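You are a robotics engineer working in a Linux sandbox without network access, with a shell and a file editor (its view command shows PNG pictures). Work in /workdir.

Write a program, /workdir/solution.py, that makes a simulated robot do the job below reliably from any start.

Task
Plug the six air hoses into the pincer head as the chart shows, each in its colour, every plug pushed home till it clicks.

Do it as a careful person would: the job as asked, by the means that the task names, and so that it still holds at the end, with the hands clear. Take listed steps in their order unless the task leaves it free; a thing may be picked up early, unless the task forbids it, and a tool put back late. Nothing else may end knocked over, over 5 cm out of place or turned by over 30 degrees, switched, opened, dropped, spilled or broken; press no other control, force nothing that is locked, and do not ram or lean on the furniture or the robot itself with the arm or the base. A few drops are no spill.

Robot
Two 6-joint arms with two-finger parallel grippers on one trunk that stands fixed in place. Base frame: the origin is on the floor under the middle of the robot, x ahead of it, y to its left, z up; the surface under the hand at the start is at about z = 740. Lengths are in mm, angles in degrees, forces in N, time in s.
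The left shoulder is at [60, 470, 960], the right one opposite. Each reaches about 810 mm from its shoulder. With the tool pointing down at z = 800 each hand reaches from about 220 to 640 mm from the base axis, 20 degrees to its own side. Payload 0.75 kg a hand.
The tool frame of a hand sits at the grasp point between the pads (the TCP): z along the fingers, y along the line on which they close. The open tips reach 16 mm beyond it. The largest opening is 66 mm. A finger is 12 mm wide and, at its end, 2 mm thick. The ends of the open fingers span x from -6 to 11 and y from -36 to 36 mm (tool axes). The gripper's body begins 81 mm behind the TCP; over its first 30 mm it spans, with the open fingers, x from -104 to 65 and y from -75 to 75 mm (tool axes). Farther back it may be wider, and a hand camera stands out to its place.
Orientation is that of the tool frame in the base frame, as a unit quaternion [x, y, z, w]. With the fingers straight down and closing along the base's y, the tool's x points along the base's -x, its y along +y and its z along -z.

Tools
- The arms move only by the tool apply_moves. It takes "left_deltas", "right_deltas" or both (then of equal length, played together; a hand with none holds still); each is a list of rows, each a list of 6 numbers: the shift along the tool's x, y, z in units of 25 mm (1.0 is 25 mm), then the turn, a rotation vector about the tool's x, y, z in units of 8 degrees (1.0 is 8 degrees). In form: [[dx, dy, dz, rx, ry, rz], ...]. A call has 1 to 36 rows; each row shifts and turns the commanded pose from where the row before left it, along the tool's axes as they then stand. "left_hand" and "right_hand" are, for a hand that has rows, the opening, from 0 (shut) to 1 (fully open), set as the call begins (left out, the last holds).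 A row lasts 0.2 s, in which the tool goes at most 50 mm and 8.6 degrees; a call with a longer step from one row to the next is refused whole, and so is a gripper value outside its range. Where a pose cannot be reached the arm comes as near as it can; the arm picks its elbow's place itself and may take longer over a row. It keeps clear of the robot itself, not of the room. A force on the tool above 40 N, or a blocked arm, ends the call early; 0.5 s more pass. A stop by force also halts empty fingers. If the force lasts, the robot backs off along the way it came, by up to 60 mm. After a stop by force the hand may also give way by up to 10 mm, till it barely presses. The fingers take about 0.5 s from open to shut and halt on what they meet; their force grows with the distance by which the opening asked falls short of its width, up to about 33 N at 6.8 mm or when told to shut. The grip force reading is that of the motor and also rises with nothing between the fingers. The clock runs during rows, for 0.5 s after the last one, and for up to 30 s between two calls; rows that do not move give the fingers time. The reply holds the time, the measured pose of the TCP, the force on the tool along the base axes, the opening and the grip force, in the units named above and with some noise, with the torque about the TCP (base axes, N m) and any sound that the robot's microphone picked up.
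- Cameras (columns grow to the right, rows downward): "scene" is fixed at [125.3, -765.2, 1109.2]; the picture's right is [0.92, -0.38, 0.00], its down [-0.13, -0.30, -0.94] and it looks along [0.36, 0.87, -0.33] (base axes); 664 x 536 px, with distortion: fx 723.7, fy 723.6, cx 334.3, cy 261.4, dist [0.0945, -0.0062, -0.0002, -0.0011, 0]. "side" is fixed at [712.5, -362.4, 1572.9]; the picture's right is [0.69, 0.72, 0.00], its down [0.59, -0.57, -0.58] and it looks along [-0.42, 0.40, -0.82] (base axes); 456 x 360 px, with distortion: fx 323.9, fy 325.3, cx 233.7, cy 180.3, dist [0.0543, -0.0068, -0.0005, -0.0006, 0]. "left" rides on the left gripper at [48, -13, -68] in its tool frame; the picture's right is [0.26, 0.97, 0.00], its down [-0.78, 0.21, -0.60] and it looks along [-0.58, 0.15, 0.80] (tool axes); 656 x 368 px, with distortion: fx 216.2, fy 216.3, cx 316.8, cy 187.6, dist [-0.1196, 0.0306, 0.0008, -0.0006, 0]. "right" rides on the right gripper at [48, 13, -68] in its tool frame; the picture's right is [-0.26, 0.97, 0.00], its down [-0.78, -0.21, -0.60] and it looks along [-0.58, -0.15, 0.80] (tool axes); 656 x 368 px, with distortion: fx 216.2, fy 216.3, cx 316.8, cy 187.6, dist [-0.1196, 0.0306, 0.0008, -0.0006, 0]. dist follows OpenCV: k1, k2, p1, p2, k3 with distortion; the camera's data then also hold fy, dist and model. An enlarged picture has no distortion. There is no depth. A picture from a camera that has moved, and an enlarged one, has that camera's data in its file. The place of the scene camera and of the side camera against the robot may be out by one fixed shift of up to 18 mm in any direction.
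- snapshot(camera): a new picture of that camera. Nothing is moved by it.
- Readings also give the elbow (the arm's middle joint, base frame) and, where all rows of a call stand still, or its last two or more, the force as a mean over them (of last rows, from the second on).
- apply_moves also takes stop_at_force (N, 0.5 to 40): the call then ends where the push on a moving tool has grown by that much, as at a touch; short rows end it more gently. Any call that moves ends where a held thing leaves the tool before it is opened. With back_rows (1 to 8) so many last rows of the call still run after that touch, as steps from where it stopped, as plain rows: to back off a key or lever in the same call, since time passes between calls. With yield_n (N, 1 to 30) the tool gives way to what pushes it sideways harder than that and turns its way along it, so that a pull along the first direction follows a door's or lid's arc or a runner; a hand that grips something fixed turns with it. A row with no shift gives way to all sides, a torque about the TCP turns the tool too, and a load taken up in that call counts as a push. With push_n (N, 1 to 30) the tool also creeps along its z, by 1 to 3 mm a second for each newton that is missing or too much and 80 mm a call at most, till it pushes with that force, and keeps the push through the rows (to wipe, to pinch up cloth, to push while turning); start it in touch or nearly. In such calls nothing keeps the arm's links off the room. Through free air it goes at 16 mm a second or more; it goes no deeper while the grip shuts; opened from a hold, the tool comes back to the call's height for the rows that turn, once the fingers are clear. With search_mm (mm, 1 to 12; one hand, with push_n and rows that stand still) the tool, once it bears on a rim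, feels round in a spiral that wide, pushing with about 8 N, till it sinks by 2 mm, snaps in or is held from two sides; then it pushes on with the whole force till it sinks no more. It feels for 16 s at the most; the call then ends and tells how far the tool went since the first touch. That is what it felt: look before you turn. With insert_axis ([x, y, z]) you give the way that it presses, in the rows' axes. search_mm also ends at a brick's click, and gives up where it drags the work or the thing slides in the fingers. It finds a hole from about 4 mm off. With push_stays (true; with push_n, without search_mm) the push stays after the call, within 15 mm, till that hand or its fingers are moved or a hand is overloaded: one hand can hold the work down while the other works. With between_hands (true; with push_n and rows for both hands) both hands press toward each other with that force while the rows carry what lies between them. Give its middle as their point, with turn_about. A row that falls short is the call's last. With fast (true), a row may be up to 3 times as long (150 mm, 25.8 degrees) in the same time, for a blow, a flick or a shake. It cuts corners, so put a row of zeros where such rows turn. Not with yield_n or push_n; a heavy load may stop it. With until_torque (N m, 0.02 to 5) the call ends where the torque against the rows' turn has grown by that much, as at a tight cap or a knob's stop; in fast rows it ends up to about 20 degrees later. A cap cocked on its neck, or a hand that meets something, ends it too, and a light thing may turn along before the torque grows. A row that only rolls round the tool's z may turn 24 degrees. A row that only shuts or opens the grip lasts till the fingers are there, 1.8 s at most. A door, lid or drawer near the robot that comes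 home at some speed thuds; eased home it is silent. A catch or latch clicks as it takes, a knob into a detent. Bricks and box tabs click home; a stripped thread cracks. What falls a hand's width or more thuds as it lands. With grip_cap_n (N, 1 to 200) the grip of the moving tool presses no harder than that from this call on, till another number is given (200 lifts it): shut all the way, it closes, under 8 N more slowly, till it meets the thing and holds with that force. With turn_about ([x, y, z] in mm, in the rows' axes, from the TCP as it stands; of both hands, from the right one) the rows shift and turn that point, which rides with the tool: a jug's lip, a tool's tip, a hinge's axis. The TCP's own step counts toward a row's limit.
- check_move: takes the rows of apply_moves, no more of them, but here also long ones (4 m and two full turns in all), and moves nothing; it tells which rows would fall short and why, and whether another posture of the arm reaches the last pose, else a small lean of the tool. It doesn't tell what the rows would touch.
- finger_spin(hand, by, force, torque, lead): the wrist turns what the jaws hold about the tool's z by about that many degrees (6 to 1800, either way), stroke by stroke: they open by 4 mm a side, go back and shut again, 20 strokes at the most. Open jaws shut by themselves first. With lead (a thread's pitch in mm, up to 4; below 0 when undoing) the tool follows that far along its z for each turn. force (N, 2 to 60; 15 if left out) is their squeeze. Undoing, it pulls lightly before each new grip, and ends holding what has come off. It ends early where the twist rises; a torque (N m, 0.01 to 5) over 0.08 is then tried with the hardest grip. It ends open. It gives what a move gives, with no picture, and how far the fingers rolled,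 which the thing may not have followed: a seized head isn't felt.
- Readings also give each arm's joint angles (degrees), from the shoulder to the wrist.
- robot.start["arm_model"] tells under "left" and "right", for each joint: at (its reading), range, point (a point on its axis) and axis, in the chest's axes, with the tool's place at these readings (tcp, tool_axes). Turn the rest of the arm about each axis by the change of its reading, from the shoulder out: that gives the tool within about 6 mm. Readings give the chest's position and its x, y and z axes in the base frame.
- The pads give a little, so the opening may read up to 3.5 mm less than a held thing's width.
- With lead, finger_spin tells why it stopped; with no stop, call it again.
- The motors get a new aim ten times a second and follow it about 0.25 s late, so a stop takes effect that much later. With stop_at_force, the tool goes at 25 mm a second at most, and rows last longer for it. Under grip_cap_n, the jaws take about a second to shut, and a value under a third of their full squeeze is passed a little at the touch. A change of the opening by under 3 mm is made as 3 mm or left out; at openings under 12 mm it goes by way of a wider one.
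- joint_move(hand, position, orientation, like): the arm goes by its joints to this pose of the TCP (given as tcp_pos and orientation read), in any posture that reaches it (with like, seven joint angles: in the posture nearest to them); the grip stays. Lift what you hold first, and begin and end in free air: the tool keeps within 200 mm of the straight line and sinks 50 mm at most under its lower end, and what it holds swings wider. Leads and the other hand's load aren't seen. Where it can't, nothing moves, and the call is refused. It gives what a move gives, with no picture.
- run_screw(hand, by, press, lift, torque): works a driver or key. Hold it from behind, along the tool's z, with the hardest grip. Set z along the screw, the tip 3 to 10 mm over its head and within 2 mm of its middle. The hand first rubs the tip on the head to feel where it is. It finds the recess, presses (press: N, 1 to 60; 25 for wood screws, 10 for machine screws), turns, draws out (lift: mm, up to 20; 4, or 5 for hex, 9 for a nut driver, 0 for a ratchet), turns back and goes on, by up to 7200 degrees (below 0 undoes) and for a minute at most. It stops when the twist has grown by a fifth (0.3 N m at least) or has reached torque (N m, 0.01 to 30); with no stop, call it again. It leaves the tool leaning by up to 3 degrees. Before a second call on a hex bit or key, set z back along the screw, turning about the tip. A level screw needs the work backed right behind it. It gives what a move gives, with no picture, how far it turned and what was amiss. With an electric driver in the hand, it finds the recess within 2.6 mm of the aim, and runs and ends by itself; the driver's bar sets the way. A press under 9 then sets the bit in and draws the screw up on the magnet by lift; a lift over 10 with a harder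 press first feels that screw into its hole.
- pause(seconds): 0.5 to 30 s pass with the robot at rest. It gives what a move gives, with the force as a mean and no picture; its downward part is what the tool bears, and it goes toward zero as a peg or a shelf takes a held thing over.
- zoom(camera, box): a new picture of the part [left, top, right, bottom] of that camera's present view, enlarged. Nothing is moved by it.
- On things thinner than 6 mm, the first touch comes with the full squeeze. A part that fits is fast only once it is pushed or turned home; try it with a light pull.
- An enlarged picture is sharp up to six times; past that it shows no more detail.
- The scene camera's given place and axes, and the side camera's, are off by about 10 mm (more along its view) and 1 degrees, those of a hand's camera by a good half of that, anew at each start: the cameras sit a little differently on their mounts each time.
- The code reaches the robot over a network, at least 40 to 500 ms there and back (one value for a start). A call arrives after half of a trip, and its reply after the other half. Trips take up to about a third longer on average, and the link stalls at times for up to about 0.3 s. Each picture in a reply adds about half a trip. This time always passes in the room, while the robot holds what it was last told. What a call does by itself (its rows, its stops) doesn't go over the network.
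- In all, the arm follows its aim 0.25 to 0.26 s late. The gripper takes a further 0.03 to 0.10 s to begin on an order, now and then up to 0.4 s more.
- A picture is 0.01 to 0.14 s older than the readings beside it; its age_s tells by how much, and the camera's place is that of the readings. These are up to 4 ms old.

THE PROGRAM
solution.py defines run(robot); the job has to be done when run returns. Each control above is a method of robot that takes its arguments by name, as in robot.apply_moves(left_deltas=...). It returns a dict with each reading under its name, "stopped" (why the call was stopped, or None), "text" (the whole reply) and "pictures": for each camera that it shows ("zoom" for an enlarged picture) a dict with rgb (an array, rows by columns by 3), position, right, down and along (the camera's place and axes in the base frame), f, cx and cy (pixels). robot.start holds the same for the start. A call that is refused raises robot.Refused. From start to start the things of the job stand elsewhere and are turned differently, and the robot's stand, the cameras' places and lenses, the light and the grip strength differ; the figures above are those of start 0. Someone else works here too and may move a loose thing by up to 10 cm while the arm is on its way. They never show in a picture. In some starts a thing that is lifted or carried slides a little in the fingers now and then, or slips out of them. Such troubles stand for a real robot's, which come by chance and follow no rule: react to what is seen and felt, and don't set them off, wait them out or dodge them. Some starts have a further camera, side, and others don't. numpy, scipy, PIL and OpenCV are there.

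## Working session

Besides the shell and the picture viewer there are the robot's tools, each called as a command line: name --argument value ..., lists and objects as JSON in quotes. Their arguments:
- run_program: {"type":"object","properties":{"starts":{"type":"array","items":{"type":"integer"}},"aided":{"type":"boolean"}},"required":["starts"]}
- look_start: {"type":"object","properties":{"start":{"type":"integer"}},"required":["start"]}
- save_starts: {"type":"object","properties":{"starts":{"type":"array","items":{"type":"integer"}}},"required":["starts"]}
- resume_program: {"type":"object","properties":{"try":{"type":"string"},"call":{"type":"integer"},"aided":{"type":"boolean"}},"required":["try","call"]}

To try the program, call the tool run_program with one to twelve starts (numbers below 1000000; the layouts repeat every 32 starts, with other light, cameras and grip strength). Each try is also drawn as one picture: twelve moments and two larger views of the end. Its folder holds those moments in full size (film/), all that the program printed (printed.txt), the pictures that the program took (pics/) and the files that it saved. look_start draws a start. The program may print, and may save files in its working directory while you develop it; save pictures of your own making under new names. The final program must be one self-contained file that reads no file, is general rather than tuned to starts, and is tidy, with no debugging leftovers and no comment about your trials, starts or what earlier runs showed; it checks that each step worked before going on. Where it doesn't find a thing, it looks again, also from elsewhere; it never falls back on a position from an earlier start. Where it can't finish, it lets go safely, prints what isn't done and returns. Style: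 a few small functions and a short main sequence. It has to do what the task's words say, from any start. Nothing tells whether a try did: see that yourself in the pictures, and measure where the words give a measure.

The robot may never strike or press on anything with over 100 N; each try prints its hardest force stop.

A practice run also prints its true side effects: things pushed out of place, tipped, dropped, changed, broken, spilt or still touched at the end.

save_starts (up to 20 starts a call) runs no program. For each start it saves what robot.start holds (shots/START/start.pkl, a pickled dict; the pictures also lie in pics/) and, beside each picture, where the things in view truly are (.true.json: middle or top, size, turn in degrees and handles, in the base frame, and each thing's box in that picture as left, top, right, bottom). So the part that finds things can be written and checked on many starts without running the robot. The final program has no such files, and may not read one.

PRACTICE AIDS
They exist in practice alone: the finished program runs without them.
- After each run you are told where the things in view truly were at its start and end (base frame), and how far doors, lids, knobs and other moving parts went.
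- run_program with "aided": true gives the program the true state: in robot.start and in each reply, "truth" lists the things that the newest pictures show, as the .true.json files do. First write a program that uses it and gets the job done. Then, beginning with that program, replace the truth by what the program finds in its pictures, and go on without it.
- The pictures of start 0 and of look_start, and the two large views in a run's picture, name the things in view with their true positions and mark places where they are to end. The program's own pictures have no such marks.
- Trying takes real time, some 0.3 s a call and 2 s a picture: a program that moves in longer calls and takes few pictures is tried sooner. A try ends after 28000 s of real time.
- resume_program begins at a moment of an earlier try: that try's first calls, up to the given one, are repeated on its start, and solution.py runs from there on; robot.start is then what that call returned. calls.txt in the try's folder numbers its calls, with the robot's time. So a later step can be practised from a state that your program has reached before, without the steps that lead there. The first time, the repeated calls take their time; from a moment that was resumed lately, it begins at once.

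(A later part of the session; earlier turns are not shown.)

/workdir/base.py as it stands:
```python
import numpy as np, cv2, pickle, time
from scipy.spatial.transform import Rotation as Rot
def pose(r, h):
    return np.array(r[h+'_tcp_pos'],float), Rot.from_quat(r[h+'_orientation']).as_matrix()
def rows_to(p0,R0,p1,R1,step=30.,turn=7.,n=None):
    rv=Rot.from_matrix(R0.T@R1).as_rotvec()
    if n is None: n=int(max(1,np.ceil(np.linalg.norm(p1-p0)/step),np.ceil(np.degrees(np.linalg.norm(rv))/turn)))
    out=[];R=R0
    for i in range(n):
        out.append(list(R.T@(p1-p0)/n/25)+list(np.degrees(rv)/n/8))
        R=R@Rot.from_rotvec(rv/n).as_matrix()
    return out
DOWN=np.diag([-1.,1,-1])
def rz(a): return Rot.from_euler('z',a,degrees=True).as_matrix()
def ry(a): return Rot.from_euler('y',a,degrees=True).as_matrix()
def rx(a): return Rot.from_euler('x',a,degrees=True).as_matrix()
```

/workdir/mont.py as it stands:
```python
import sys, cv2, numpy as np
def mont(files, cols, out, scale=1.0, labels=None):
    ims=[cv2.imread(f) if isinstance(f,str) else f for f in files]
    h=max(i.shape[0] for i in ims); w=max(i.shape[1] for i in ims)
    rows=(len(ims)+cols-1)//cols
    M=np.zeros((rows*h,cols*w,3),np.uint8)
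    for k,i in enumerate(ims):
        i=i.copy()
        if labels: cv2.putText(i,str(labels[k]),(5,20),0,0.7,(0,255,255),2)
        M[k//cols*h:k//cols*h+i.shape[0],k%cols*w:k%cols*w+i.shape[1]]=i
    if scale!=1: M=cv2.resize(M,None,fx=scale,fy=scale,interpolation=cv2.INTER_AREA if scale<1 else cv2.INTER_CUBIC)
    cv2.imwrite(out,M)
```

View /workdir/v/a.png

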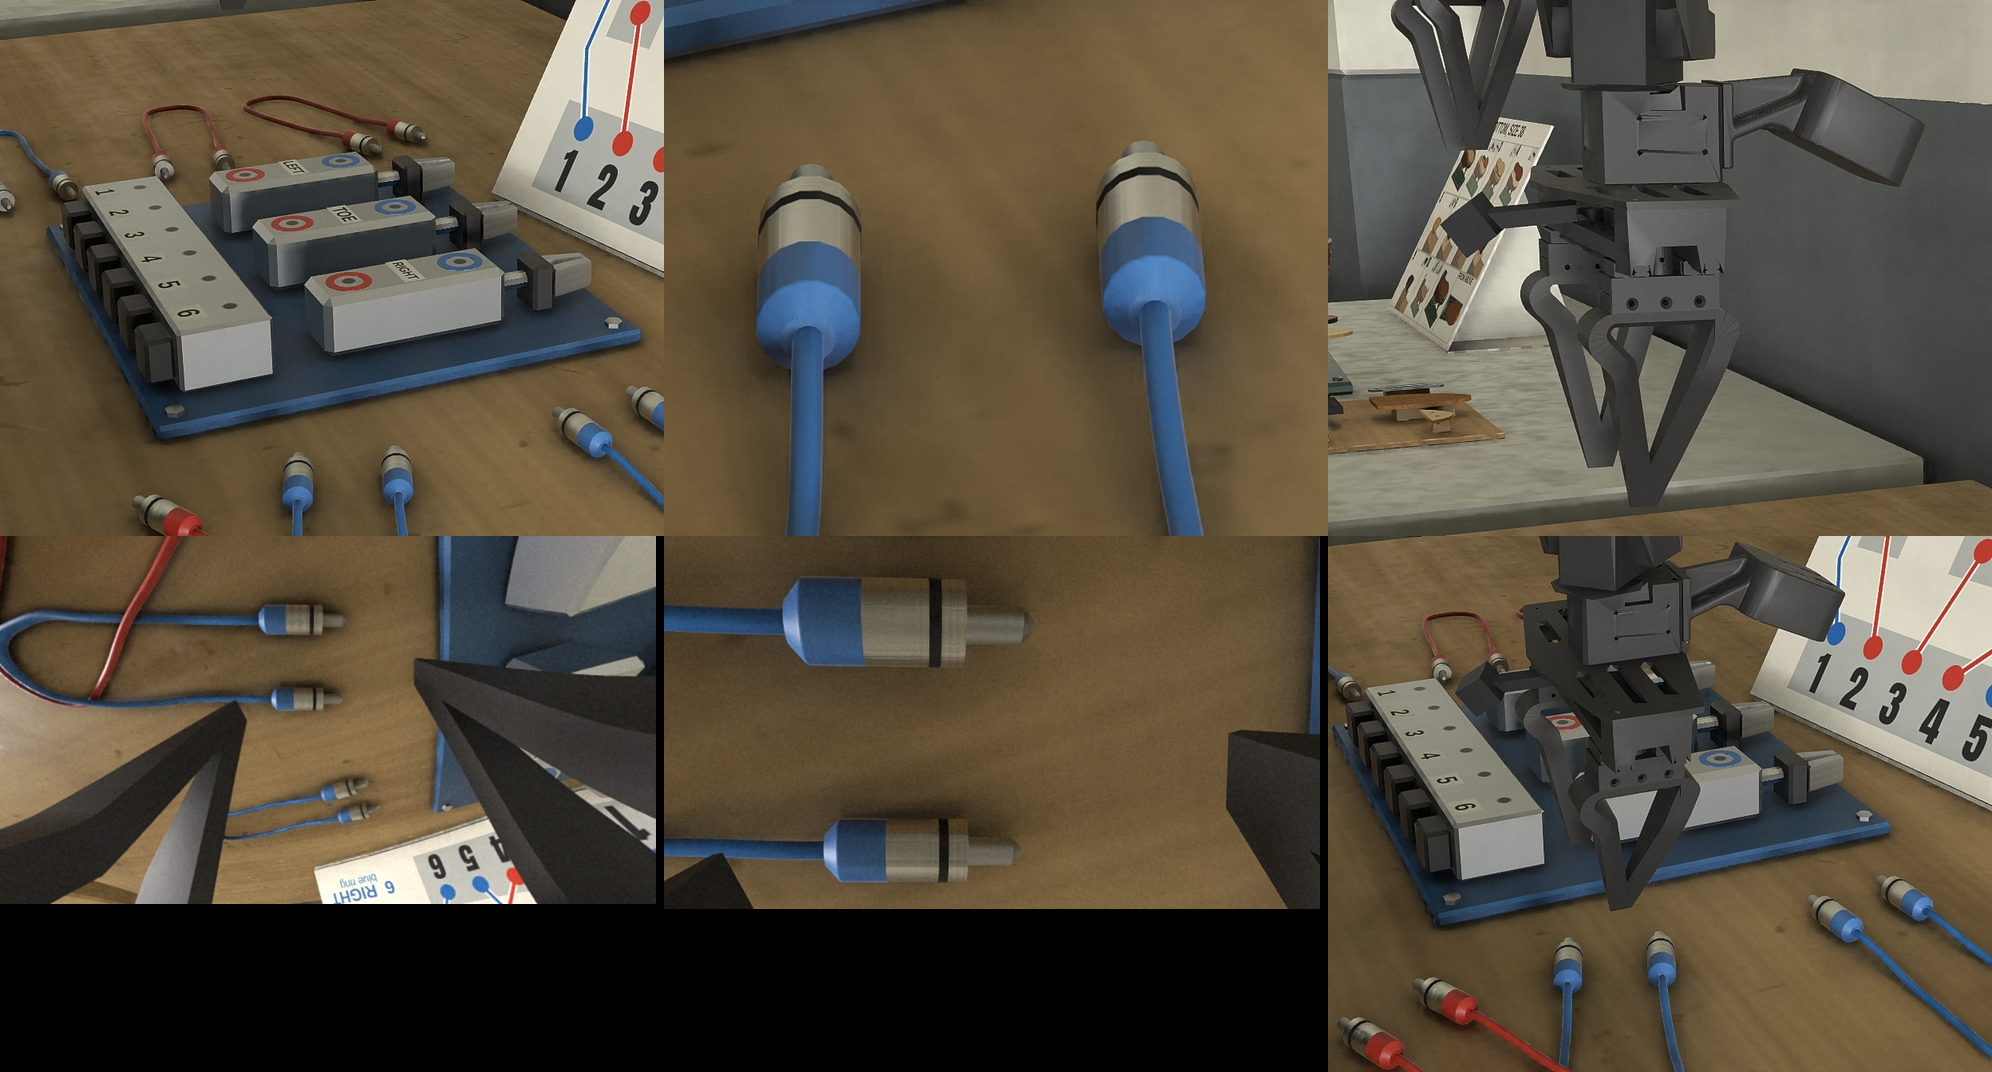

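```bash
cd /workdir; cat >> base.py <<'E'
class Arm:
    def __init__(s,robot,h,r=None):
        s.robot=robot; s.h=h; s.r=r or robot.start
        s.p,s.R=pose(s.r,h); s.cp,s.cR=s.p.copy(),s.R.copy()
    def go(s,p,R,grip=None,step=30.,turn=7.,n=None,still=0,**kw):
        p=np.array(p,float)
        rows=rows_to(s.cp,s.cR,p,R,step,turn,n)+[[0]*6]*still
        a={s.h+'_deltas':rows}
        if grip is not None: a[s.h+'_hand']=grip
        r=s.robot.apply_moves(**a,**kw)
        s.cp,s.cR=p,R; s.r=r; s.p,s.R=pose(r,s.h)
        print(s.h,'t',r['time_s'],'p',s.p,'err',np.round(s.p-p,1),'rot',np.round(Rot.from_matrix(s.R@R.T).as_rotvec(degrees=True),1),'F',r[s.h+'_contact_force'],'w',r[s.h+'_gripper_width'],r[s.h+'_gripper_force'],r['stopped'])
        return r
    def zoom(s,box):
        return s.robot.zoom(camera=s.h,box=box)['pictures']['zoom']
    def snap(s):
        return s.robot.snapshot(camera=s.h)['pictures'][s.h]
def tool(yaw,tilt):
    "tilt>0: camera side up (fingers lean away from... ) "
    return rz(yaw)@DOWN@ry(tilt)
E
python3 -c "
from base import *
print(tool(0,36)@np.array([-.58,.15,.8]), tool(0,36)[:,2])"
cat base.py > solution.py; cat >> solution.py <<'E'
def run(robot):
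    L=Arm(robot,'left'); Rr=Arm(robot,'right')
    Rr.go([350,-250,950],DOWN)
    for i in range(3): Rr.go(Rr.cp,Rr.cR)
    for i in range(4): Rr.go(Rr.cp+[1,0,0],Rr.cR)
    for i in range(4): Rr.go(Rr.cp-[1,0,0],Rr.cR)
    for i in range(4): Rr.go(Rr.cp+[0,0,1],Rr.cR)
    for i in range(4): Rr.go(Rr.cp-[0,0,1],Rr.cR)
    for p,R in [([420,50,900],tool(-15,25)),([400,90,860],tool(-15,15)),([400,-20,860],tool(-15,15)),([350,50,860],tool(-15,-10)),([420,120,880],tool(-80,0))]:
        L.go(p,R,still=2)
        L.snap()
        for box in [[130,0,330,200],[300,0,500,200],[130,0,500,300]]:
            z=L.zoom(box); print(z['f'],z['rgb'].shape)
E
```

```text
[-0.00099835  0.15       -0.98812904] [-0.58778525  0.         -0.80901699]
```

run_program --starts '[0]' --aided true

```text
start 0: the program ran to its end; ended at 35 s after 45 calls; force stops 0; side effects: none; picture: runs/004_start0/film.png
truly, at the start (base frame, mm): blue air hose middle [282.0, 370.0, 743.0]; blue hose plug middle [268.0, 269.0, 747.0], turned 5.0 degrees; blue hose plug middle [312.0, 273.0, 747.0], turned 6.0 degrees; red air hose middle [422.0, 379.0, 743.0]; red hose plug middle [384.0, 285.0, 747.0], turned -9.0 degrees; red hose plug middle [427.0, 278.0, 747.0], turned 170.0 degrees; red air hose middle [524.0, 373.0, 743.0]; red hose plug middle [534.0, 273.0, 747.0], turned 19.0 degrees; red hose plug middle [576.0, 287.0, 747.0], turned -162.0 degrees; red air hose middle [289.0, -278.0, 744.0]; red hose plug middle [231.0, -197.0, 747.0], turned 24.0 degrees; red hose plug middle [269.0, -177.0, 747.0], turned -123.0 degrees; blue air hose middle [322.0, -270.0, 744.0]; blue hose plug middle [333.0, -170.0, 747.0], turned -19.0 degrees; blue hose plug middle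 [376.0, -183.0, 747.0], turned -20.0 degrees; blue air hose middle [503.0, -278.0, 743.0]
truly, at the end (base frame, mm): blue air hose middle [282.0, 370.0, 743.0]; blue hose plug middle [268.0, 269.0, 747.0], turned 5.0 degrees; blue hose plug middle [312.0, 273.0, 747.0], turned 6.0 degrees; red air hose middle [422.0, 379.0, 743.0]; red hose plug middle [384.0, 285.0, 747.0], turned -9.0 degrees; red hose plug middle [427.0, 278.0, 747.0], turned 170.0 degrees; red air hose middle [524.0, 373.0, 743.0]; red hose plug middle [534.0, 273.0, 747.0], turned 19.0 degrees; red hose plug middle [576.0, 287.0, 747.0], turned -162.0 degrees; red air hose middle [289.0, -278.0, 744.0]; red hose plug middle [231.0, -197.0, 747.0], turned 24.0 degrees; red hose plug middle [269.0, -177.0, 747.0], turned -123.0 degrees; blue air hose middle [322.0, -270.0, 744.0]; blue hose plug middle [333.0, -170.0, 747.0], turned -19.0 degrees; blue hose plug middle [376.0, -183.0, 747.0], turned -20.0 degrees; blue air hose middle [503.0, -278.0, 743.0]
.8  0.3 -1.2] rot [0.  0.5 0. ] F [-1.5, -0.2, -1.1] w 66.0 0.1 None
right t 7.3 p [ 349.5 -249.9  948.9] err [-3.5  0.1 -1.1] rot [0.  0.5 0. ] F [-2.0, -1.5, -2.0] w 66.0 0.0 None
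right t 8.2 p [ 349.9 -250.   949. ] err [-4.1  0.  -1. ] rot [0.1 0.5 0. ] F [-3.4, -1.8, -2.1] w 66.0 0.0 None
right t 9.0 p [ 350.1 -250.   949.2] err [-2.9  0.  -0.8] rot [0.1 0.5 0. ] F [-2.1, -2.0, -0.7] w 66.0 0.1 None
right t 9.9 p [ 350.1 -250.   949.2] err [-1.9  0.  -0.8] rot [0.1 0.5 0. ] F [0.9, 1.1, 0.2] w 66.0 0.2 None
right t 10.8 p [ 350.1 -250.   949.2] err [-0.9  0.  -0.8] rot [0.1 0.5 0. ] F [1.1, 1.3, -0.3] w 66.0 0.1 None
right t 11.6 p [ 350.2 -250.   949.2] err [ 0.2  0.  -0.8] rot [0.1 0.5 0. ] F [3.8, 1.9, 0.8] w 66.0 0.1 None
right t 12.5 p [ 350.1 -250.   949.2] err [ 0.1  0.  -1.8] rot [0.1 0.5 0. ] F [3.6, 2.3, 0.0] w 66.0 0.0 None
right t 13.4 p [ 349.7 -250.3  949.2] err [-0.3 -0.3 -2.8] rot [0.  0.5 0. ] F [3.6, 1.9, -0.4] w 66.0 0.0 None
right t 14.2 p [ 349.3 -250.9  949.4] err [-0.7 -0.9 -3.6] rot [0.  0.7 0. ] F [1.7, 2.3, -0.6] w 66.0 0.0 None
right t 15.1 p [ 348.8 -251.3  950. ] err [-1.2 -1.3 -4. ] rot [-0.1  0.8  0. ] F [2.6, 1.2, -2.0] w 66.0 0.1 None
right t 16.0 p [ 349.5 -250.3  950.7] err [-0.5 -0.3 -2.3] rot [0.2 0.5 0. ] F [4.1, 2.4, -1.5] w 66.0 0.2 None
right t 16.9 p [ 349.8 -250.   950.7] err [-0.2  0.  -1.3] rot [0.3 0.2 0. ] F [3.2, 2.7, 0.5] w 66.0 0.0 None
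right t 17.7 p [ 350.  -249.9  950.3] err [ 0.   0.1 -0.7] rot [0.3 0.2 0. ] F [5.3, 3.0, 0.3] w 66.0 0.1 None
right t 18.6 p [ 350.2 -249.9  949.9] err [ 0.2  0.1 -0.1] rot [0.5 0.1 0. ] F [5.4, 2.3, 0.9] w 66.0 0.2 None
left t 21.0 p [413.1  81.9 932.3] err [-6.9 31.9 32.3] rot [-0.4 -4.7  2.6] F [-2.7, 3.1, 1.6] w 66.0 0.1 None
356.6 (373, 656, 3)
355.7 (373, 656, 3)
238.6 (373, 656, 3)
left t 23.7 p [388.5 125.6 876.2] err [-11.5  35.6  16.2] rot [ 1.2 -2.7  3.1] F [0.4, 0.3, -2.6] w 66.0 0.1 None
356.6 (373, 656, 3)
355.7 (373, 656, 3)
238.6 (373, 656, 3)
left t 26.3 p [397.4  22.2 886.3] err [-2.6 42.2 26.3] rot [ 0.2 -4.1  2.3] F [-1.6, 1.5, -0.7] w 66.0 0.0 None
356.6 (373, 656, 3)
355.7 (373, 656, 3)
238.6 (373, 656, 3)
left t 29.4 p [341.1  92.9 875. ] err [-8.9 42.9 15. ] rot [ 1.1 -3.3  2.3] F [0.4, -0.5, -2.5] w 66.0 0.2 None
356.6 (373, 656, 3)
355.7 (373, 656, 3)
238.6 (373, 656, 3)
left t 33.5 p [402.6 160.3 908.3] err [-17.4  40.3  28.3] rot [-0.2 -4.2  2.8] F [-4.7, 3.2, -1.3] w 66.0 0.1 None
356.6 (373, 656, 3)
355.7 (373, 656, 3)
238.6 (373, 656, 3)
```

```bash
cd /workdir; head -12 runs/004_start0/printed.txt; python3 -c "
from mont import mont
import glob
f=sorted(glob.glob('runs/004_start0/pics/*.png'))[4:]; print(f)
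mont(f,4,'v/a.png',0.75)"
```

```text
right t 2.0 p [ 350.3 -248.4  948.9] err [ 0.3  1.6 -1.1] rot [ 0.   0.5 -0.1] F [4.4, 4.4, 1.2] w 66.0 0.0 None
right t 2.9 p [ 348.9 -248.8  948.7] err [-1.1  1.2 -1.3] rot [ 0.   0.5 -0.1] F [4.7, 3.9, -0.6] w 66.0 0.1 None
right t 3.8 p [ 348.9 -248.9  948.7] err [-1.1  1.1 -1.3] rot [ 0.   0.6 -0.1] F [3.7, 4.0, -0.3] w 66.0 0.1 None
right t 4.7 p [ 348.8 -249.   948.7] err [-1.2  1.  -1.3] rot [ 0.   0.6 -0.1] F [4.8, 3.8, -0.5] w 66.0 0.0 None
right t 5.5 p [ 348.8 -249.1  948.7] err [-2.2  0.9 -1.3] rot [0.  0.6 0. ] F [2.5, 1.8, -0.7] w 66.0 0.1 None
right t 6.4 p [ 349.2 -249.7  948.8] err [-2.8  0.3 -1.2] rot [0.  0.5 0. ] F [-1.5, -0.2, -1.1] w 66.0 0.1 None
right t 7.3 p [ 349.5 -249.9  948.9] err [-3.5  0.1 -1.1] rot [0.  0.5 0. ] F [-2.0, -1.5, -2.0] w 66.0 0.0 None
right t 8.2 p [ 349.9 -250.   949. ] err [-4.1  0.  -1. ] rot [0.1 0.5 0. ] F [-3.4, -1.8, -2.1] w 66.0 0.0 None
right t 9.0 p [ 350.1 -250.   949.2] err [-2.9  0.  -0.8] rot [0.1 0.5 0. ] F [-2.1, -2.0, -0.7] w 66.0 0.1 None
right t 9.9 p [ 350.1 -250.   949.2] err [-1.9  0.  -0.8] rot [0.1 0.5 0. ] F [0.9, 1.1, 0.2] w 66.0 0.2 None
right t 10.8 p [ 350.1 -250.   949.2] err [-0.9  0.  -0.8] rot [0.1 0.5 0. ] F [1.1, 1.3, -0.3] w 66.0 0.1 None
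right t 11.6 p [ 350.2 -250.   949.2] err [ 0.2  0.  -0.8] rot [0.1 0.5 0. ] F [3.8, 1.9, 0.8] w 66.0 0.1 None
['runs/004_start0/pics/025_left.png', 'runs/004_start0/pics/027_zoom.png', 'runs/004_start0/pics/028_zoom.png', 'runs/004_start0/pics/029_zoom.png', 'runs/004_start0/pics/031_left.png', 'runs/004_start0/pics/032_zoom.png', 'runs/004_start0/pics/033_zoom.png', 'runs/004_start0/pics/034_zoom.png', 'runs/004_start0/pics/037_left.png', 'runs/004_start0/pics/038_zoom.png', 'runs/004_start0/pics/039_zoom.png', 'runs/004_start0/pics/040_zoom.png', 'runs/004_start0/pics/042_left.png', 'runs/004_start0/pics/043_zoom.png', 'runs/004_start0/pics/044_zoom.png', 'runs/004_start0/pics/045_zoom.png', 'runs/004_start0/pics/048_left.png', 'runs/004_start0/pics/049_zoom.png', 'runs/004_start0/pics/050_zoom.png', 'runs/004_start0/pics/051_zoom.png']
```

View /workdir/v/a.png

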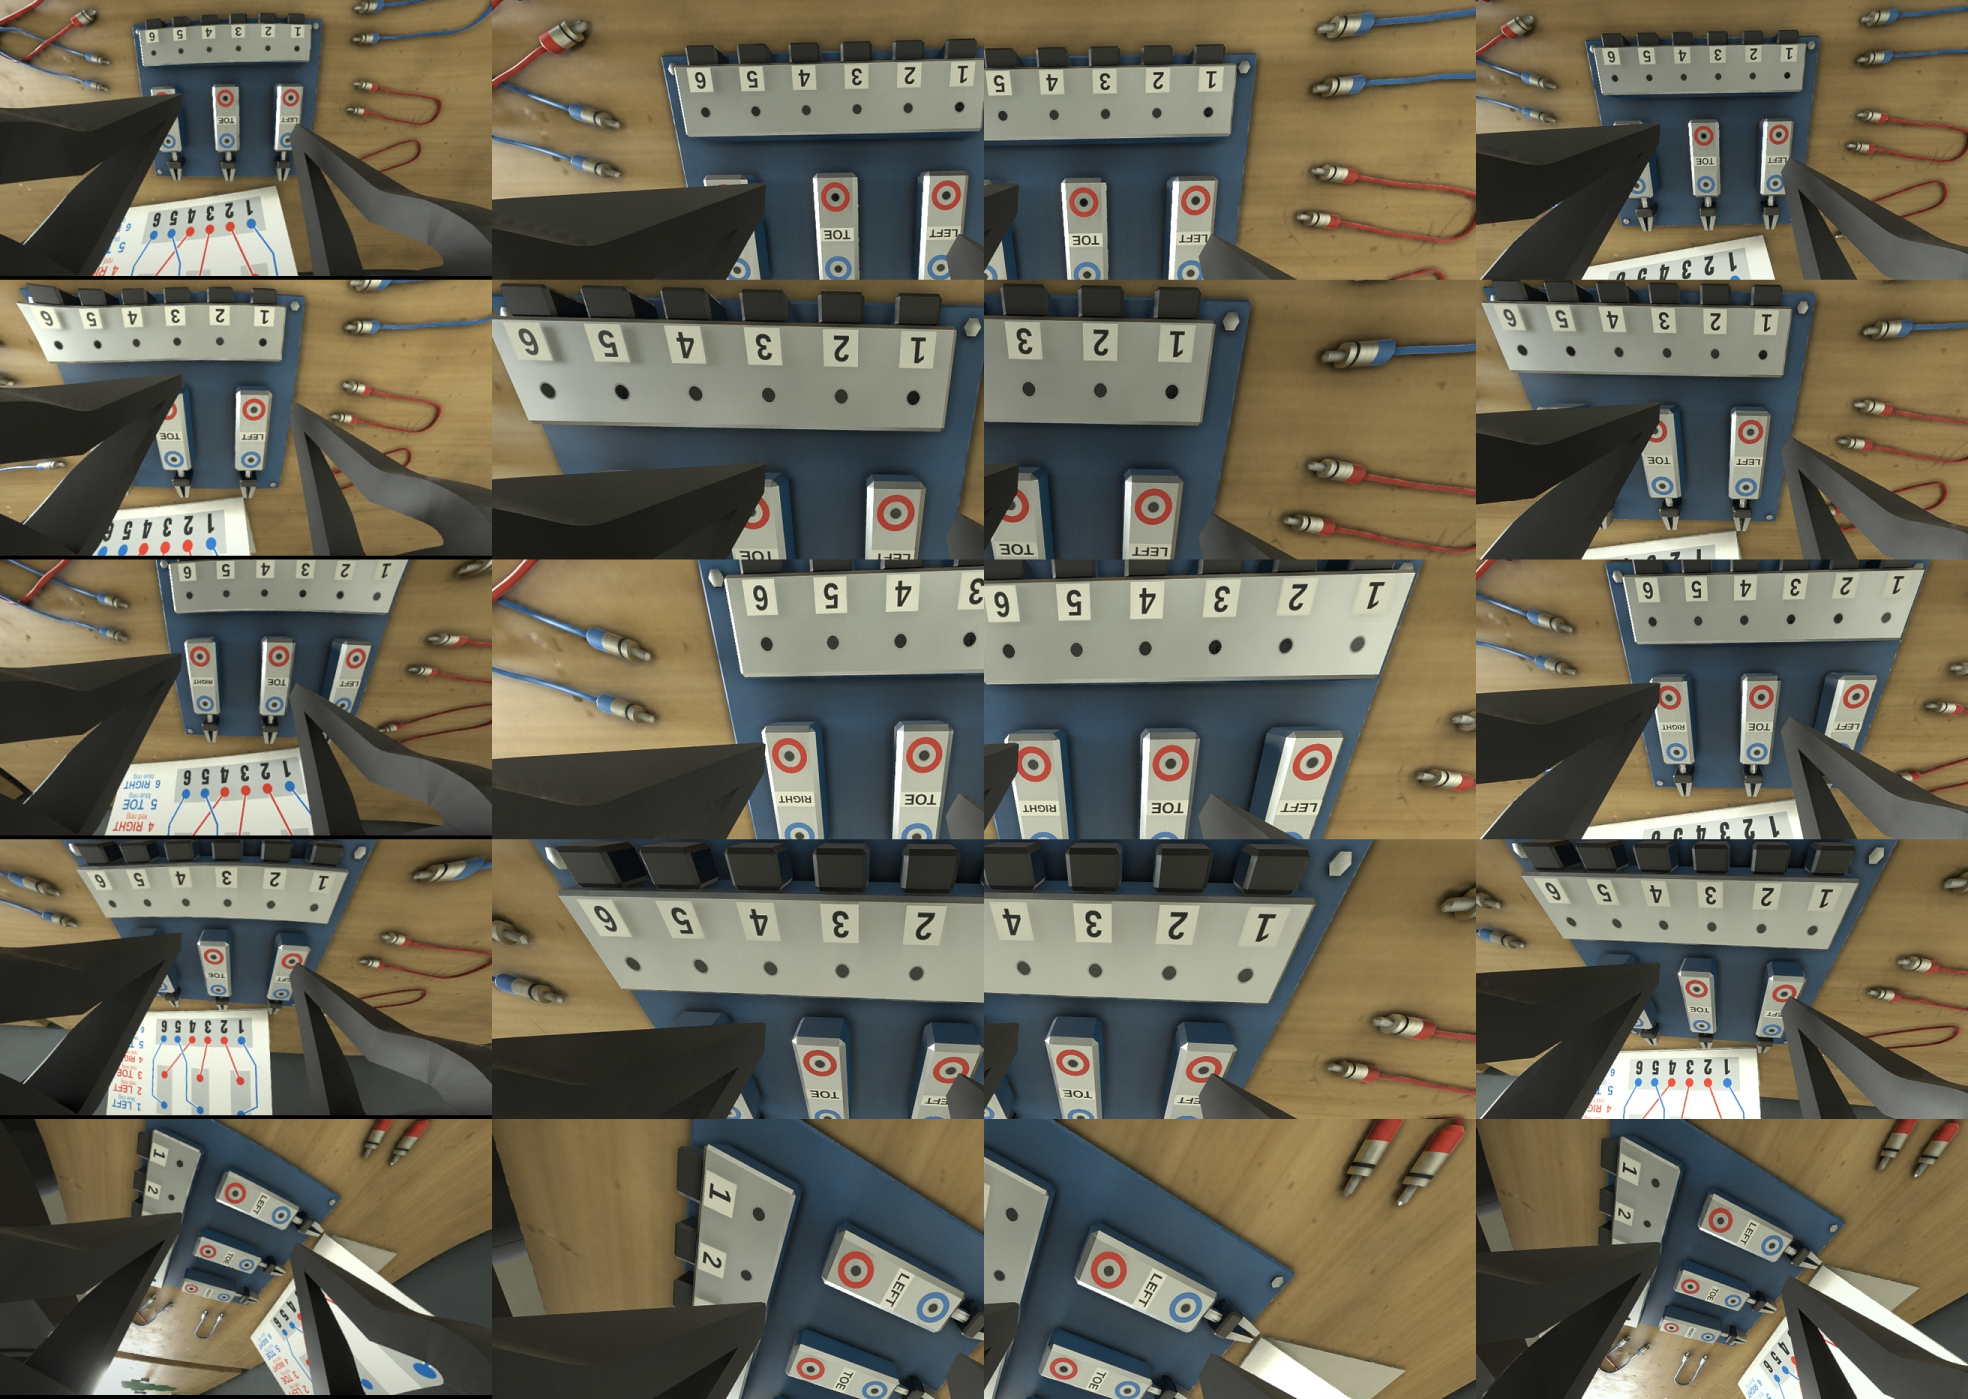

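View /workdir/runs/004_start0/film.png

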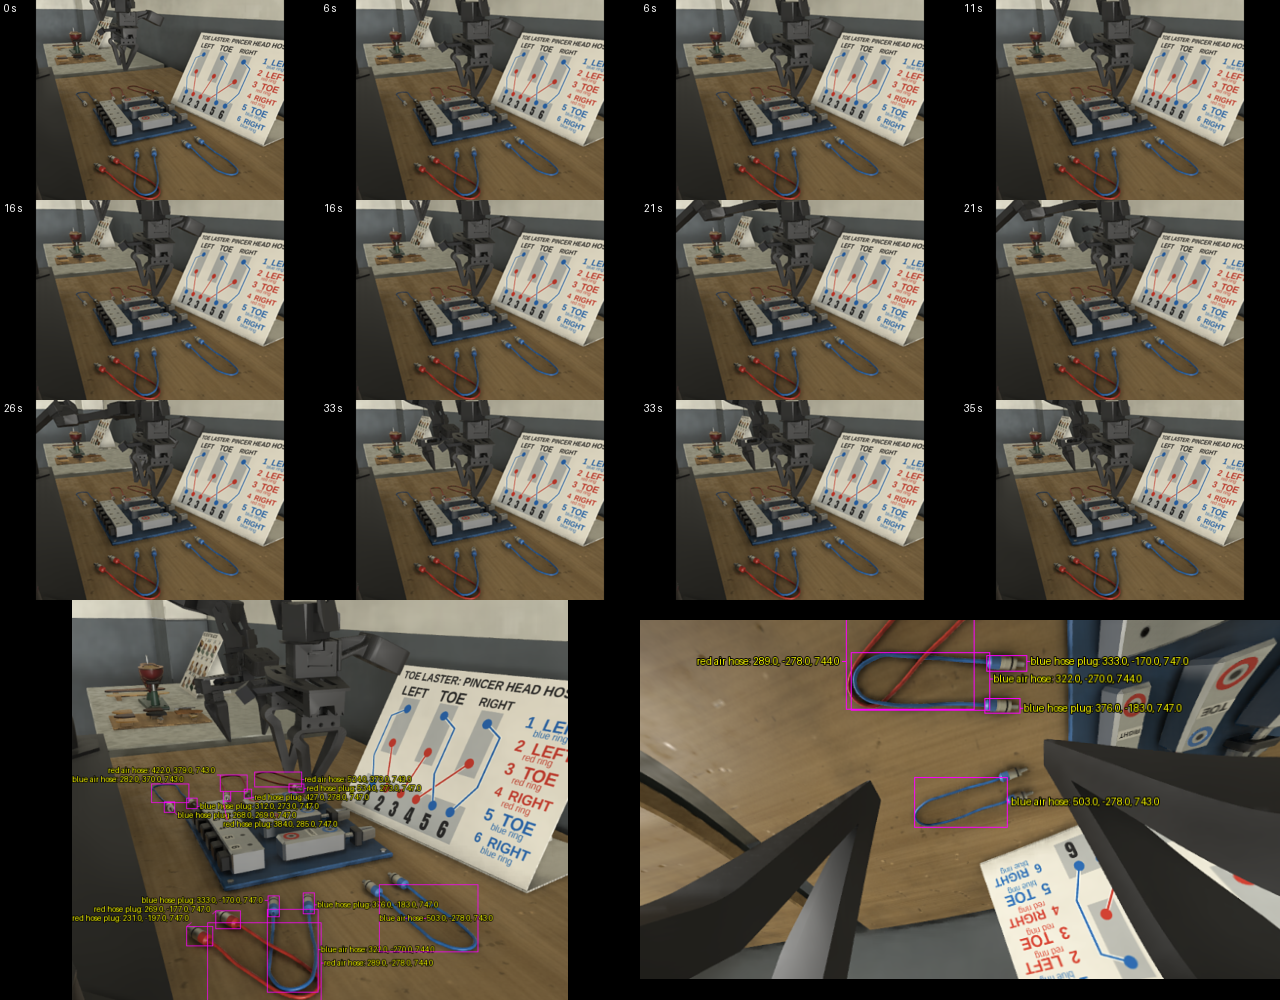

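```bash
cd /workdir; cat runs/004_start0/calls.txt | tr '\n' ';'; cat base.py > solution.py; cat >> solution.py <<'E'
def run(robot):
    L=Arm(robot,'left'); Rr=Arm(robot,'right')
    Rr.go([350,-250,950],DOWN)
    for p,R in [([420,50,900],tool(-15,25)),([400,90,860],tool(-15,15))]:
        print(robot.check_move(left_deltas=rows_to(L.cp,L.cR,np.array(p,float),R))['text'])
        print(L.go(p,R,still=2)['text'])
        L.go(p,R,still=2)
E
```

```text
1 2.0 s apply_moves;2 2.9 s apply_moves;3 3.8 s apply_moves;4 4.7 s apply_moves;5 5.5 s apply_moves;6 6.4 s apply_moves;7 7.3 s apply_moves;8 8.2 s apply_moves;9 9.0 s apply_moves;10 9.9 s apply_moves;11 10.8 s apply_moves;12 11.6 s apply_moves;13 12.5 s apply_moves;14 13.4 s apply_moves;15 14.2 s apply_moves;16 15.1 s apply_moves;17 16.0 s apply_moves;18 16.9 s apply_moves;19 17.7 s apply_moves;20 18.6 s apply_moves;21 21.0 s apply_moves;22 21.1 s snapshot;23 21.4 s zoom;24 21.7 s zoom;25 21.9 s zoom;26 23.7 s apply_moves;27 23.9 s snapshot;28 24.1 s zoom;29 24.4 s zoom;30 24.6 s zoom;31 26.3 s apply_moves;32 26.5 s snapshot;33 26.7 s zoom;34 27.0 s zoom;35 27.2 s zoom;36 29.4 s apply_moves;37 29.5 s snapshot;38 29.8 s zoom;39 30.1 s zoom;40 30.3 s zoom;41 33.5 s apply_moves;42 33.6 s snapshot;43 33.9 s zoom;44 34.1 s zoom;45 34.4 s zoom;
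```

run_program --starts '[0]' --aided true

```text
start 0: the program ran to its end; ended at 9 s after 7 calls; force stops 0; side effects: none; picture: runs/005_start0/film.png
truly, at the start (base frame, mm): blue air hose middle [282.0, 370.0, 743.0]; blue hose plug middle [268.0, 269.0, 747.0], turned 5.0 degrees; blue hose plug middle [312.0, 273.0, 747.0], turned 6.0 degrees; red air hose middle [422.0, 379.0, 743.0]; red hose plug middle [384.0, 285.0, 747.0], turned -9.0 degrees; red hose plug middle [427.0, 278.0, 747.0], turned 170.0 degrees; red air hose middle [524.0, 373.0, 743.0]; red hose plug middle [534.0, 273.0, 747.0], turned 19.0 degrees; red hose plug middle [576.0, 287.0, 747.0], turned -162.0 degrees; red air hose middle [289.0, -278.0, 744.0]; red hose plug middle [231.0, -197.0, 747.0], turned 24.0 degrees; red hose plug middle [269.0, -177.0, 747.0], turned -123.0 degrees; blue air hose middle [322.0, -270.0, 744.0]; blue hose plug middle [333.0, -170.0, 747.0], turned -19.0 degrees; blue hose plug middle [376.0, -183.0, 747.0], turned -20.0 degrees; blue air hose middle [503.0, -278.0, 743.0]
truly, at the end (base frame, mm): blue air hose middle [282.0, 370.0, 743.0]; blue hose plug middle [268.0, 269.0, 747.0], turned 5.0 degrees; blue hose plug middle [312.0, 273.0, 747.0], turned 6.0 degrees; red air hose middle [422.0, 379.0, 743.0]; red hose plug middle [384.0, 285.0, 747.0], turned -9.0 degrees; red hose plug middle [427.0, 278.0, 747.0], turned 170.0 degrees; red air hose middle [524.0, 373.0, 743.0]; red hose plug middle [534.0, 273.0, 747.0], turned 19.0 degrees; red hose plug middle [576.0, 287.0, 747.0], turned -162.0 degrees; red air hose middle [289.0, -278.0, 744.0]; red hose plug middle [231.0, -197.0, 747.0], turned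 24.0 degrees; red hose plug middle [269.0, -177.0, 747.0], turned -123.0 degrees; blue air hose middle [322.0, -270.0, 744.0]; blue hose plug middle [333.0, -170.0, 747.0], turned -19.0 degrees; blue hose plug middle [376.0, -183.0, 747.0], turned -20.0 degrees; blue air hose middle [503.0, -278.0, 743.0]
t hand would fall short: row 8, 9 (row 8: the arm is stretched; short by 16.0 mm and 2.0 degrees; no clear posture reaches the last pose from here; it does with the tool turned by [-8.0, -29.0, 0.0] degrees about the base axes)
left t 4.6 p [411.6  82.4 922.5] err [-8.4 32.4 22.5] rot [ 0.6 -3.6  2.7] F [0.2, -0.6, -0.7] w 66.0 0.1 None
time_s: 4.6
left_tcp_pos: [411.6, 82.4, 922.5]
left_orientation: [0.103, 0.977, 0.032, -0.185]
left_contact_force: [0.2, -0.6, -0.7]
left_wrist_torque: [0.08, 0.01, 0.01]
left_gripper_width: 66.0
left_gripper_force: 0.1
left_joint angles: [44.0, 63.0, 0.0, 14.5, 11.8, 121.3, 36.3]
left_elbow: [272.0, 265.9, 1042.8]
left hand out of reach, approached as far as the arm can: row 8 (row 8: joint 5 at its end (1 is at the shoulder); short by 15.0 mm and 2.0 degrees)
right_tcp_pos: [349.4, -249.5, 949.0]
right_orientation: [0.0, 1.0, 0.0, -0.004]
right_contact_force: [4.4, 4.1, 0.4]
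right_wrist_torque: [-0.07, 0.04, -0.07]
right_gripper_width: 66.0
right_gripper_force: 0.0
right_joint angles: [37.1, 4.8, 0.0, 105.8, 0.3, 69.9, 37.0]
right_elbow: [127.0, -419.1, 1254.0]
left joints allow a turn about the tool's z of: [210.0, -130.0]
chest position: [-0.1, -0.1, 959.9]
chest axes: [[1.0, 0.0, 0.0], [0.0, 1.0, 0.0], [0.0, 0.0, 1.0]]
left t 5.8 p [412.6  80.8 918.1] err [-7.4 30.8 18.1] rot [ 0.3 -3.8  2.7] F [2.6, -3.6, -2.3] w 66.0 0.1 None
every row is in reach
left t 7.8 p [389.3 123.6 883.6] err [-10.7  33.6  23.6] rot [ 0.2 -3.6  3.1] F [-5.0, 5.2, -1.5] w 66.0 0.2 None
time_s: 7.8
left_tcp_pos: [389.3, 123.6, 883.6]
left_orientation: [0.102, 0.99, 0.019, -0.099]
left_contact_force: [-5.0, 5.2, -1.5]
left_mean force: [2.66, -1.75, -0.92]
left_wrist_torque: [-0.07, -0.03, 0.13]
left_gripper_width: 66.0
left_gripper_force: 0.2
left_joint angles: [44.3, 36.4, 0.0, 70.4, 5.3, 83.5, 31.3]
left_elbow: [222.0, 312.0, 1165.9]
right_tcp_pos: [349.1, -249.8, 948.9]
right_orientation: [0.0, 1.0, 0.0, -0.004]
right_contact_force: [3.7, 3.4, 0.2]
right_mean force: [3.58, 3.43, -0.16]
right_wrist_torque: [-0.04, 0.01, -0.06]
right_gripper_width: 66.0
right_gripper_force: 0.1
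right_joint angles: [37.1, 4.7, 0.0, 105.9, 0.4, 69.9, 36.9]
right_elbow: [127.0, -419.1, 1254.0]
left joints allow a turn about the tool's z of: [200.0, -140.0]
chest position: [-0.1, -0.1, 959.9]
chest axes: [[1.0, 0.0, 0.0], [0.0, 1.0, 0.0], [0.0, 0.0, 1.0]]
left t 9.1 p [390.6 122.2 885.4] err [-9.4 32.2 25.4] rot [-0.  -3.9  3. ] F [-5.8, 5.2, -0.6] w 66.0 0.2 None
```

```bash
cd /workdir; cat runs/005_start0/printed.txt
```

```text
right t 2.0 p [ 350.3 -249.1  949.3] err [ 0.3  0.9 -0.7] rot [0.  0.5 0. ] F [4.5, 4.2, 1.3] w 66.0 0.0 None
left hand would fall short: row 8, 9 (row 8: the arm is stretched; short by 16.0 mm and 2.0 degrees; no clear posture reaches the last pose from here; it does with the tool turned by [-8.0, -29.0, 0.0] degrees about the base axes)
left t 4.6 p [411.6  82.4 922.5] err [-8.4 32.4 22.5] rot [ 0.6 -3.6  2.7] F [0.2, -0.6, -0.7] w 66.0 0.1 None
time_s: 4.6
left_tcp_pos: [411.6, 82.4, 922.5]
left_orientation: [0.103, 0.977, 0.032, -0.185]
left_contact_force: [0.2, -0.6, -0.7]
left_wrist_torque: [0.08, 0.01, 0.01]
left_gripper_width: 66.0
left_gripper_force: 0.1
left_joint angles: [44.0, 63.0, 0.0, 14.5, 11.8, 121.3, 36.3]
left_elbow: [272.0, 265.9, 1042.8]
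left hand out of reach, approached as far as the arm can: row 8 (row 8: joint 5 at its end (1 is at the shoulder); short by 15.0 mm and 2.0 degrees)
right_tcp_pos: [349.4, -249.5, 949.0]
right_orientation: [0.0, 1.0, 0.0, -0.004]
right_contact_force: [4.4, 4.1, 0.4]
right_wrist_torque: [-0.07, 0.04, -0.07]
right_gripper_width: 66.0
right_gripper_force: 0.0
right_joint angles: [37.1, 4.8, 0.0, 105.8, 0.3, 69.9, 37.0]
right_elbow: [127.0, -419.1, 1254.0]
left joints allow a turn about the tool's z of: [210.0, -130.0]
chest position: [-0.1, -0.1, 959.9]
chest axes: [[1.0, 0.0, 0.0], [0.0, 1.0, 0.0], [0.0, 0.0, 1.0]]
left t 5.8 p [412.6  80.8 918.1] err [-7.4 30.8 18.1] rot [ 0.3 -3.8  2.7] F [2.6, -3.6, -2.3] w 66.0 0.1 None
every row is in reach
left t 7.8 p [389.3 123.6 883.6] err [-10.7  33.6  23.6] rot [ 0.2 -3.6  3.1] F [-5.0, 5.2, -1.5] w 66.0 0.2 None
time_s: 7.8
left_tcp_pos: [389.3, 123.6, 883.6]
left_orientation: [0.102, 0.99, 0.019, -0.099]
left_contact_force: [-5.0, 5.2, -1.5]
left_mean force: [2.66, -1.75, -0.92]
left_wrist_torque: [-0.07, -0.03, 0.13]
left_gripper_width: 66.0
left_gripper_force: 0.2
left_joint angles: [44.3, 36.4, 0.0, 70.4, 5.3, 83.5, 31.3]
left_elbow: [222.0, 312.0, 1165.9]
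right_tcp_pos: [349.1, -249.8, 948.9]
right_orientation: [0.0, 1.0, 0.0, -0.004]
right_contact_force: [3.7, 3.4, 0.2]
right_mean force: [3.58, 3.43, -0.16]
right_wrist_torque: [-0.04, 0.01, -0.06]
right_gripper_width: 66.0
right_gripper_force: 0.1
right_joint angles: [37.1, 4.7, 0.0, 105.9, 0.4, 69.9, 36.9]
right_elbow: [127.0, -419.1, 1254.0]
left joints allow a turn about the tool's z of: [200.0, -140.0]
chest position: [-0.1, -0.1, 959.9]
chest axes: [[1.0, 0.0, 0.0], [0.0, 1.0, 0.0], [0.0, 0.0, 1.0]]
left t 9.1 p [390.6 122.2 885.4] err [-9.4 32.2 25.4] rot [-0.  -3.9  3. ] F [-5.8, 5.2, -0.6] w 66.0 0.2 None
```

```bash
cd /workdir; cat > dev.py <<'E'
import json, cv2, numpy as np
def load(path):
    path=path.replace('.png','')
    d=json.load(open(path+'.json'))
    p={k:(np.array(v,float) if isinstance(v,list) else v) for k,v in d.items()}
    p['rgb']=cv2.imread(path+'.png')[:,:,::-1].copy()
    return p
def save(name,rgb,s=1):
    im=np.clip(rgb,0,255).astype(np.uint8)
    if im.ndim==3: im=im[:,:,::-1]
    if s!=1: im=cv2.resize(im,None,fx=s,fy=s,interpolation=cv2.INTER_CUBIC)
    cv2.imwrite(name,im)
E
cat > m1.py <<'E'
from dev import *
from mont import mont
import glob
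out=[]
fs=sorted(glob.glob('runs/004_start0/pics/*zoom.png'))
D={}
for f in fs:
    p=load(f); g=cv2.GaussianBlur(p['rgb'].astype(np.float32).max(2),(0,0),0.7)
    cl=cv2.morphologyEx(g,cv2.MORPH_CLOSE,cv2.getStructuringElement(cv2.MORPH_ELLIPSE,(25,25)))
    m=((g<0.68*cl)&(cl>110)).astype(np.uint8)
    im=p['rgb'].copy(); pts=[]
    for c in cv2.findContours(m,cv2.RETR_LIST,cv2.CHAIN_APPROX_NONE)[0]:
        if len(c)<10: continue
        (x,y),(a,b),t=cv2.fitEllipse(c); A=cv2.contourArea(c)
        if b>30 or a<0.4*b or abs(A/(np.pi*a*b/4)-1)>0.08: continue
        pts.append((x,y,a,b)); cv2.circle(im,(int(x),int(y)),12,(0,255,0),1); cv2.putText(im,str(len(pts)-1),(int(x)+10,int(y)+20),0,.5,(255,255,0),1)
    D[f]=pts; out.append(im[:,:,::-1])
    R=np.array([p['right'],p['down'],p['along']]).T
    s=''
    for x,y,a,b in pts:
        d=R@[(x-p['cx'])/p['f'],(y-p['cy'])/p['f'],1]; t=(775-p['position'][2])/d[2]; s+=' (%.0f,%.0f|%.1f)'%(*(p['position']+t*d)[:2],b*t/p['f'])
    print(f[-12:],s)
mont(out,3,'v/a.png')
E
python3 m1.py
```

```text
027_zoom.png  (473,-15|6.8) (473,77|6.7) (472,178|7.5) (440,77|6.4) (440,77|8.2) (407,74|7.4) (403,174|7.7) (345,-25|7.6) (343,13|7.4) (340,52|7.5) (337,92|7.5) (335,133|7.9) (332,176|8.4) (322,-25|4.7)
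028_zoom.png  (477,75|7.1) (476,176|7.7) (443,74|6.8) (443,74|8.5) (419,281|13.3) (410,72|7.4) (406,173|7.9) (345,10|7.5) (342,49|7.4) (340,90|7.8) (337,131|7.8) (334,175|8.2) (312,270|14.9)
029_zoom.png  (478,-19|5.9) (476,75|7.0) (475,176|7.2) (443,74|7.1) (443,74|7.8) (419,282|13.7) (409,72|7.1) (406,173|7.6) (347,-29|7.4) (345,9|7.4) (340,89|7.3) (342,49|7.3) (337,131|7.7) (334,175|7.9) (312,270|13.8)
032_zoom.png  (414,162|7.4) (341,166|8.4) (343,123|8.0) (344,82|8.1) (346,42|8.5) (347,4|8.8) (348,-33|9.3) (325,-33|5.6)
033_zoom.png  (445,66|6.2) (445,66|8.7) (420,272|12.1) (411,164|7.4) (340,167|8.5) (341,124|8.0) (343,83|8.0)
034_zoom.png  (481,166|6.8) (478,67|7.2) (445,66|6.3) (445,66|8.5) (420,272|11.8) (411,164|7.4) (340,167|8.3) (341,124|7.9) (342,83|7.9) (344,44|8.2) (345,6|8.8) (347,-30|9.4) (316,262|14.8) (324,-31|5.8)
038_zoom.png  (471,-19|7.0) (438,77|6.4) (438,77|8.6) (405,74|7.5) (407,-21|7.0) (341,-29|8.0) (339,10|7.9) (337,50|8.2) (334,92|8.9) (318,-30|5.1)
039_zoom.png  (444,74|6.1) (444,74|8.8) (412,-27|7.3) (409,71|7.6) (406,179|9.1) (345,-34|8.2) (342,5|8.0) (340,46|8.3) (337,89|8.8) (335,134|9.6) (332,180|10.2) (321,-35|5.2)
040_zoom.png  (482,74|7.5) (482,-27|7.3) (446,73|7.1) (447,73|8.7) (418,277|13.5) (414,-29|7.3) (411,70|7.6) (408,178|9.1) (345,-37|7.9) (343,4|7.8) (341,45|8.1) (339,88|8.9) (336,133|9.7) (334,179|10.1) (322,-38|5.3)
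043_zoom.png  (453,65|5.8) (453,65|8.6) (420,165|8.0) (418,63|7.7) (346,124|7.9) (347,82|7.5) (347,41|8.2) (348,1|8.8) (348,-37|9.4) (324,-37|5.9)
044_zoom.png  (453,65|5.6) (453,65|8.3) (420,165|7.9) (418,63|7.6) (346,167|9.2) (346,124|7.9) (347,82|7.5) (347,41|8.3)
045_zoom.png  (453,65|8.2) (419,165|7.9) (418,63|7.1) (346,167|9.0) (346,124|7.8) (347,82|7.4) (347,41|8.2) (348,1|8.7) (348,-37|9.5) (324,-37|6.3)
049_zoom.png  (479,67|6.7) (446,67|6.5) (446,67|8.2) (413,65|7.0) (479,162|7.5) (343,122|7.9) (411,160|7.3) (341,163|8.7)
050_zoom.png  (479,67|6.7) (446,67|6.5) (446,67|8.2) (413,65|7.1) (479,162|7.6) (343,122|8.1) (411,160|7.2) (341,163|8.6)
051_zoom.png  (504,-22|12.1) (479,67|6.0) (446,67|6.4) (413,65|7.3) (479,162|7.2) (343,123|7.8) (411,160|7.3) (341,163|8.5)
```

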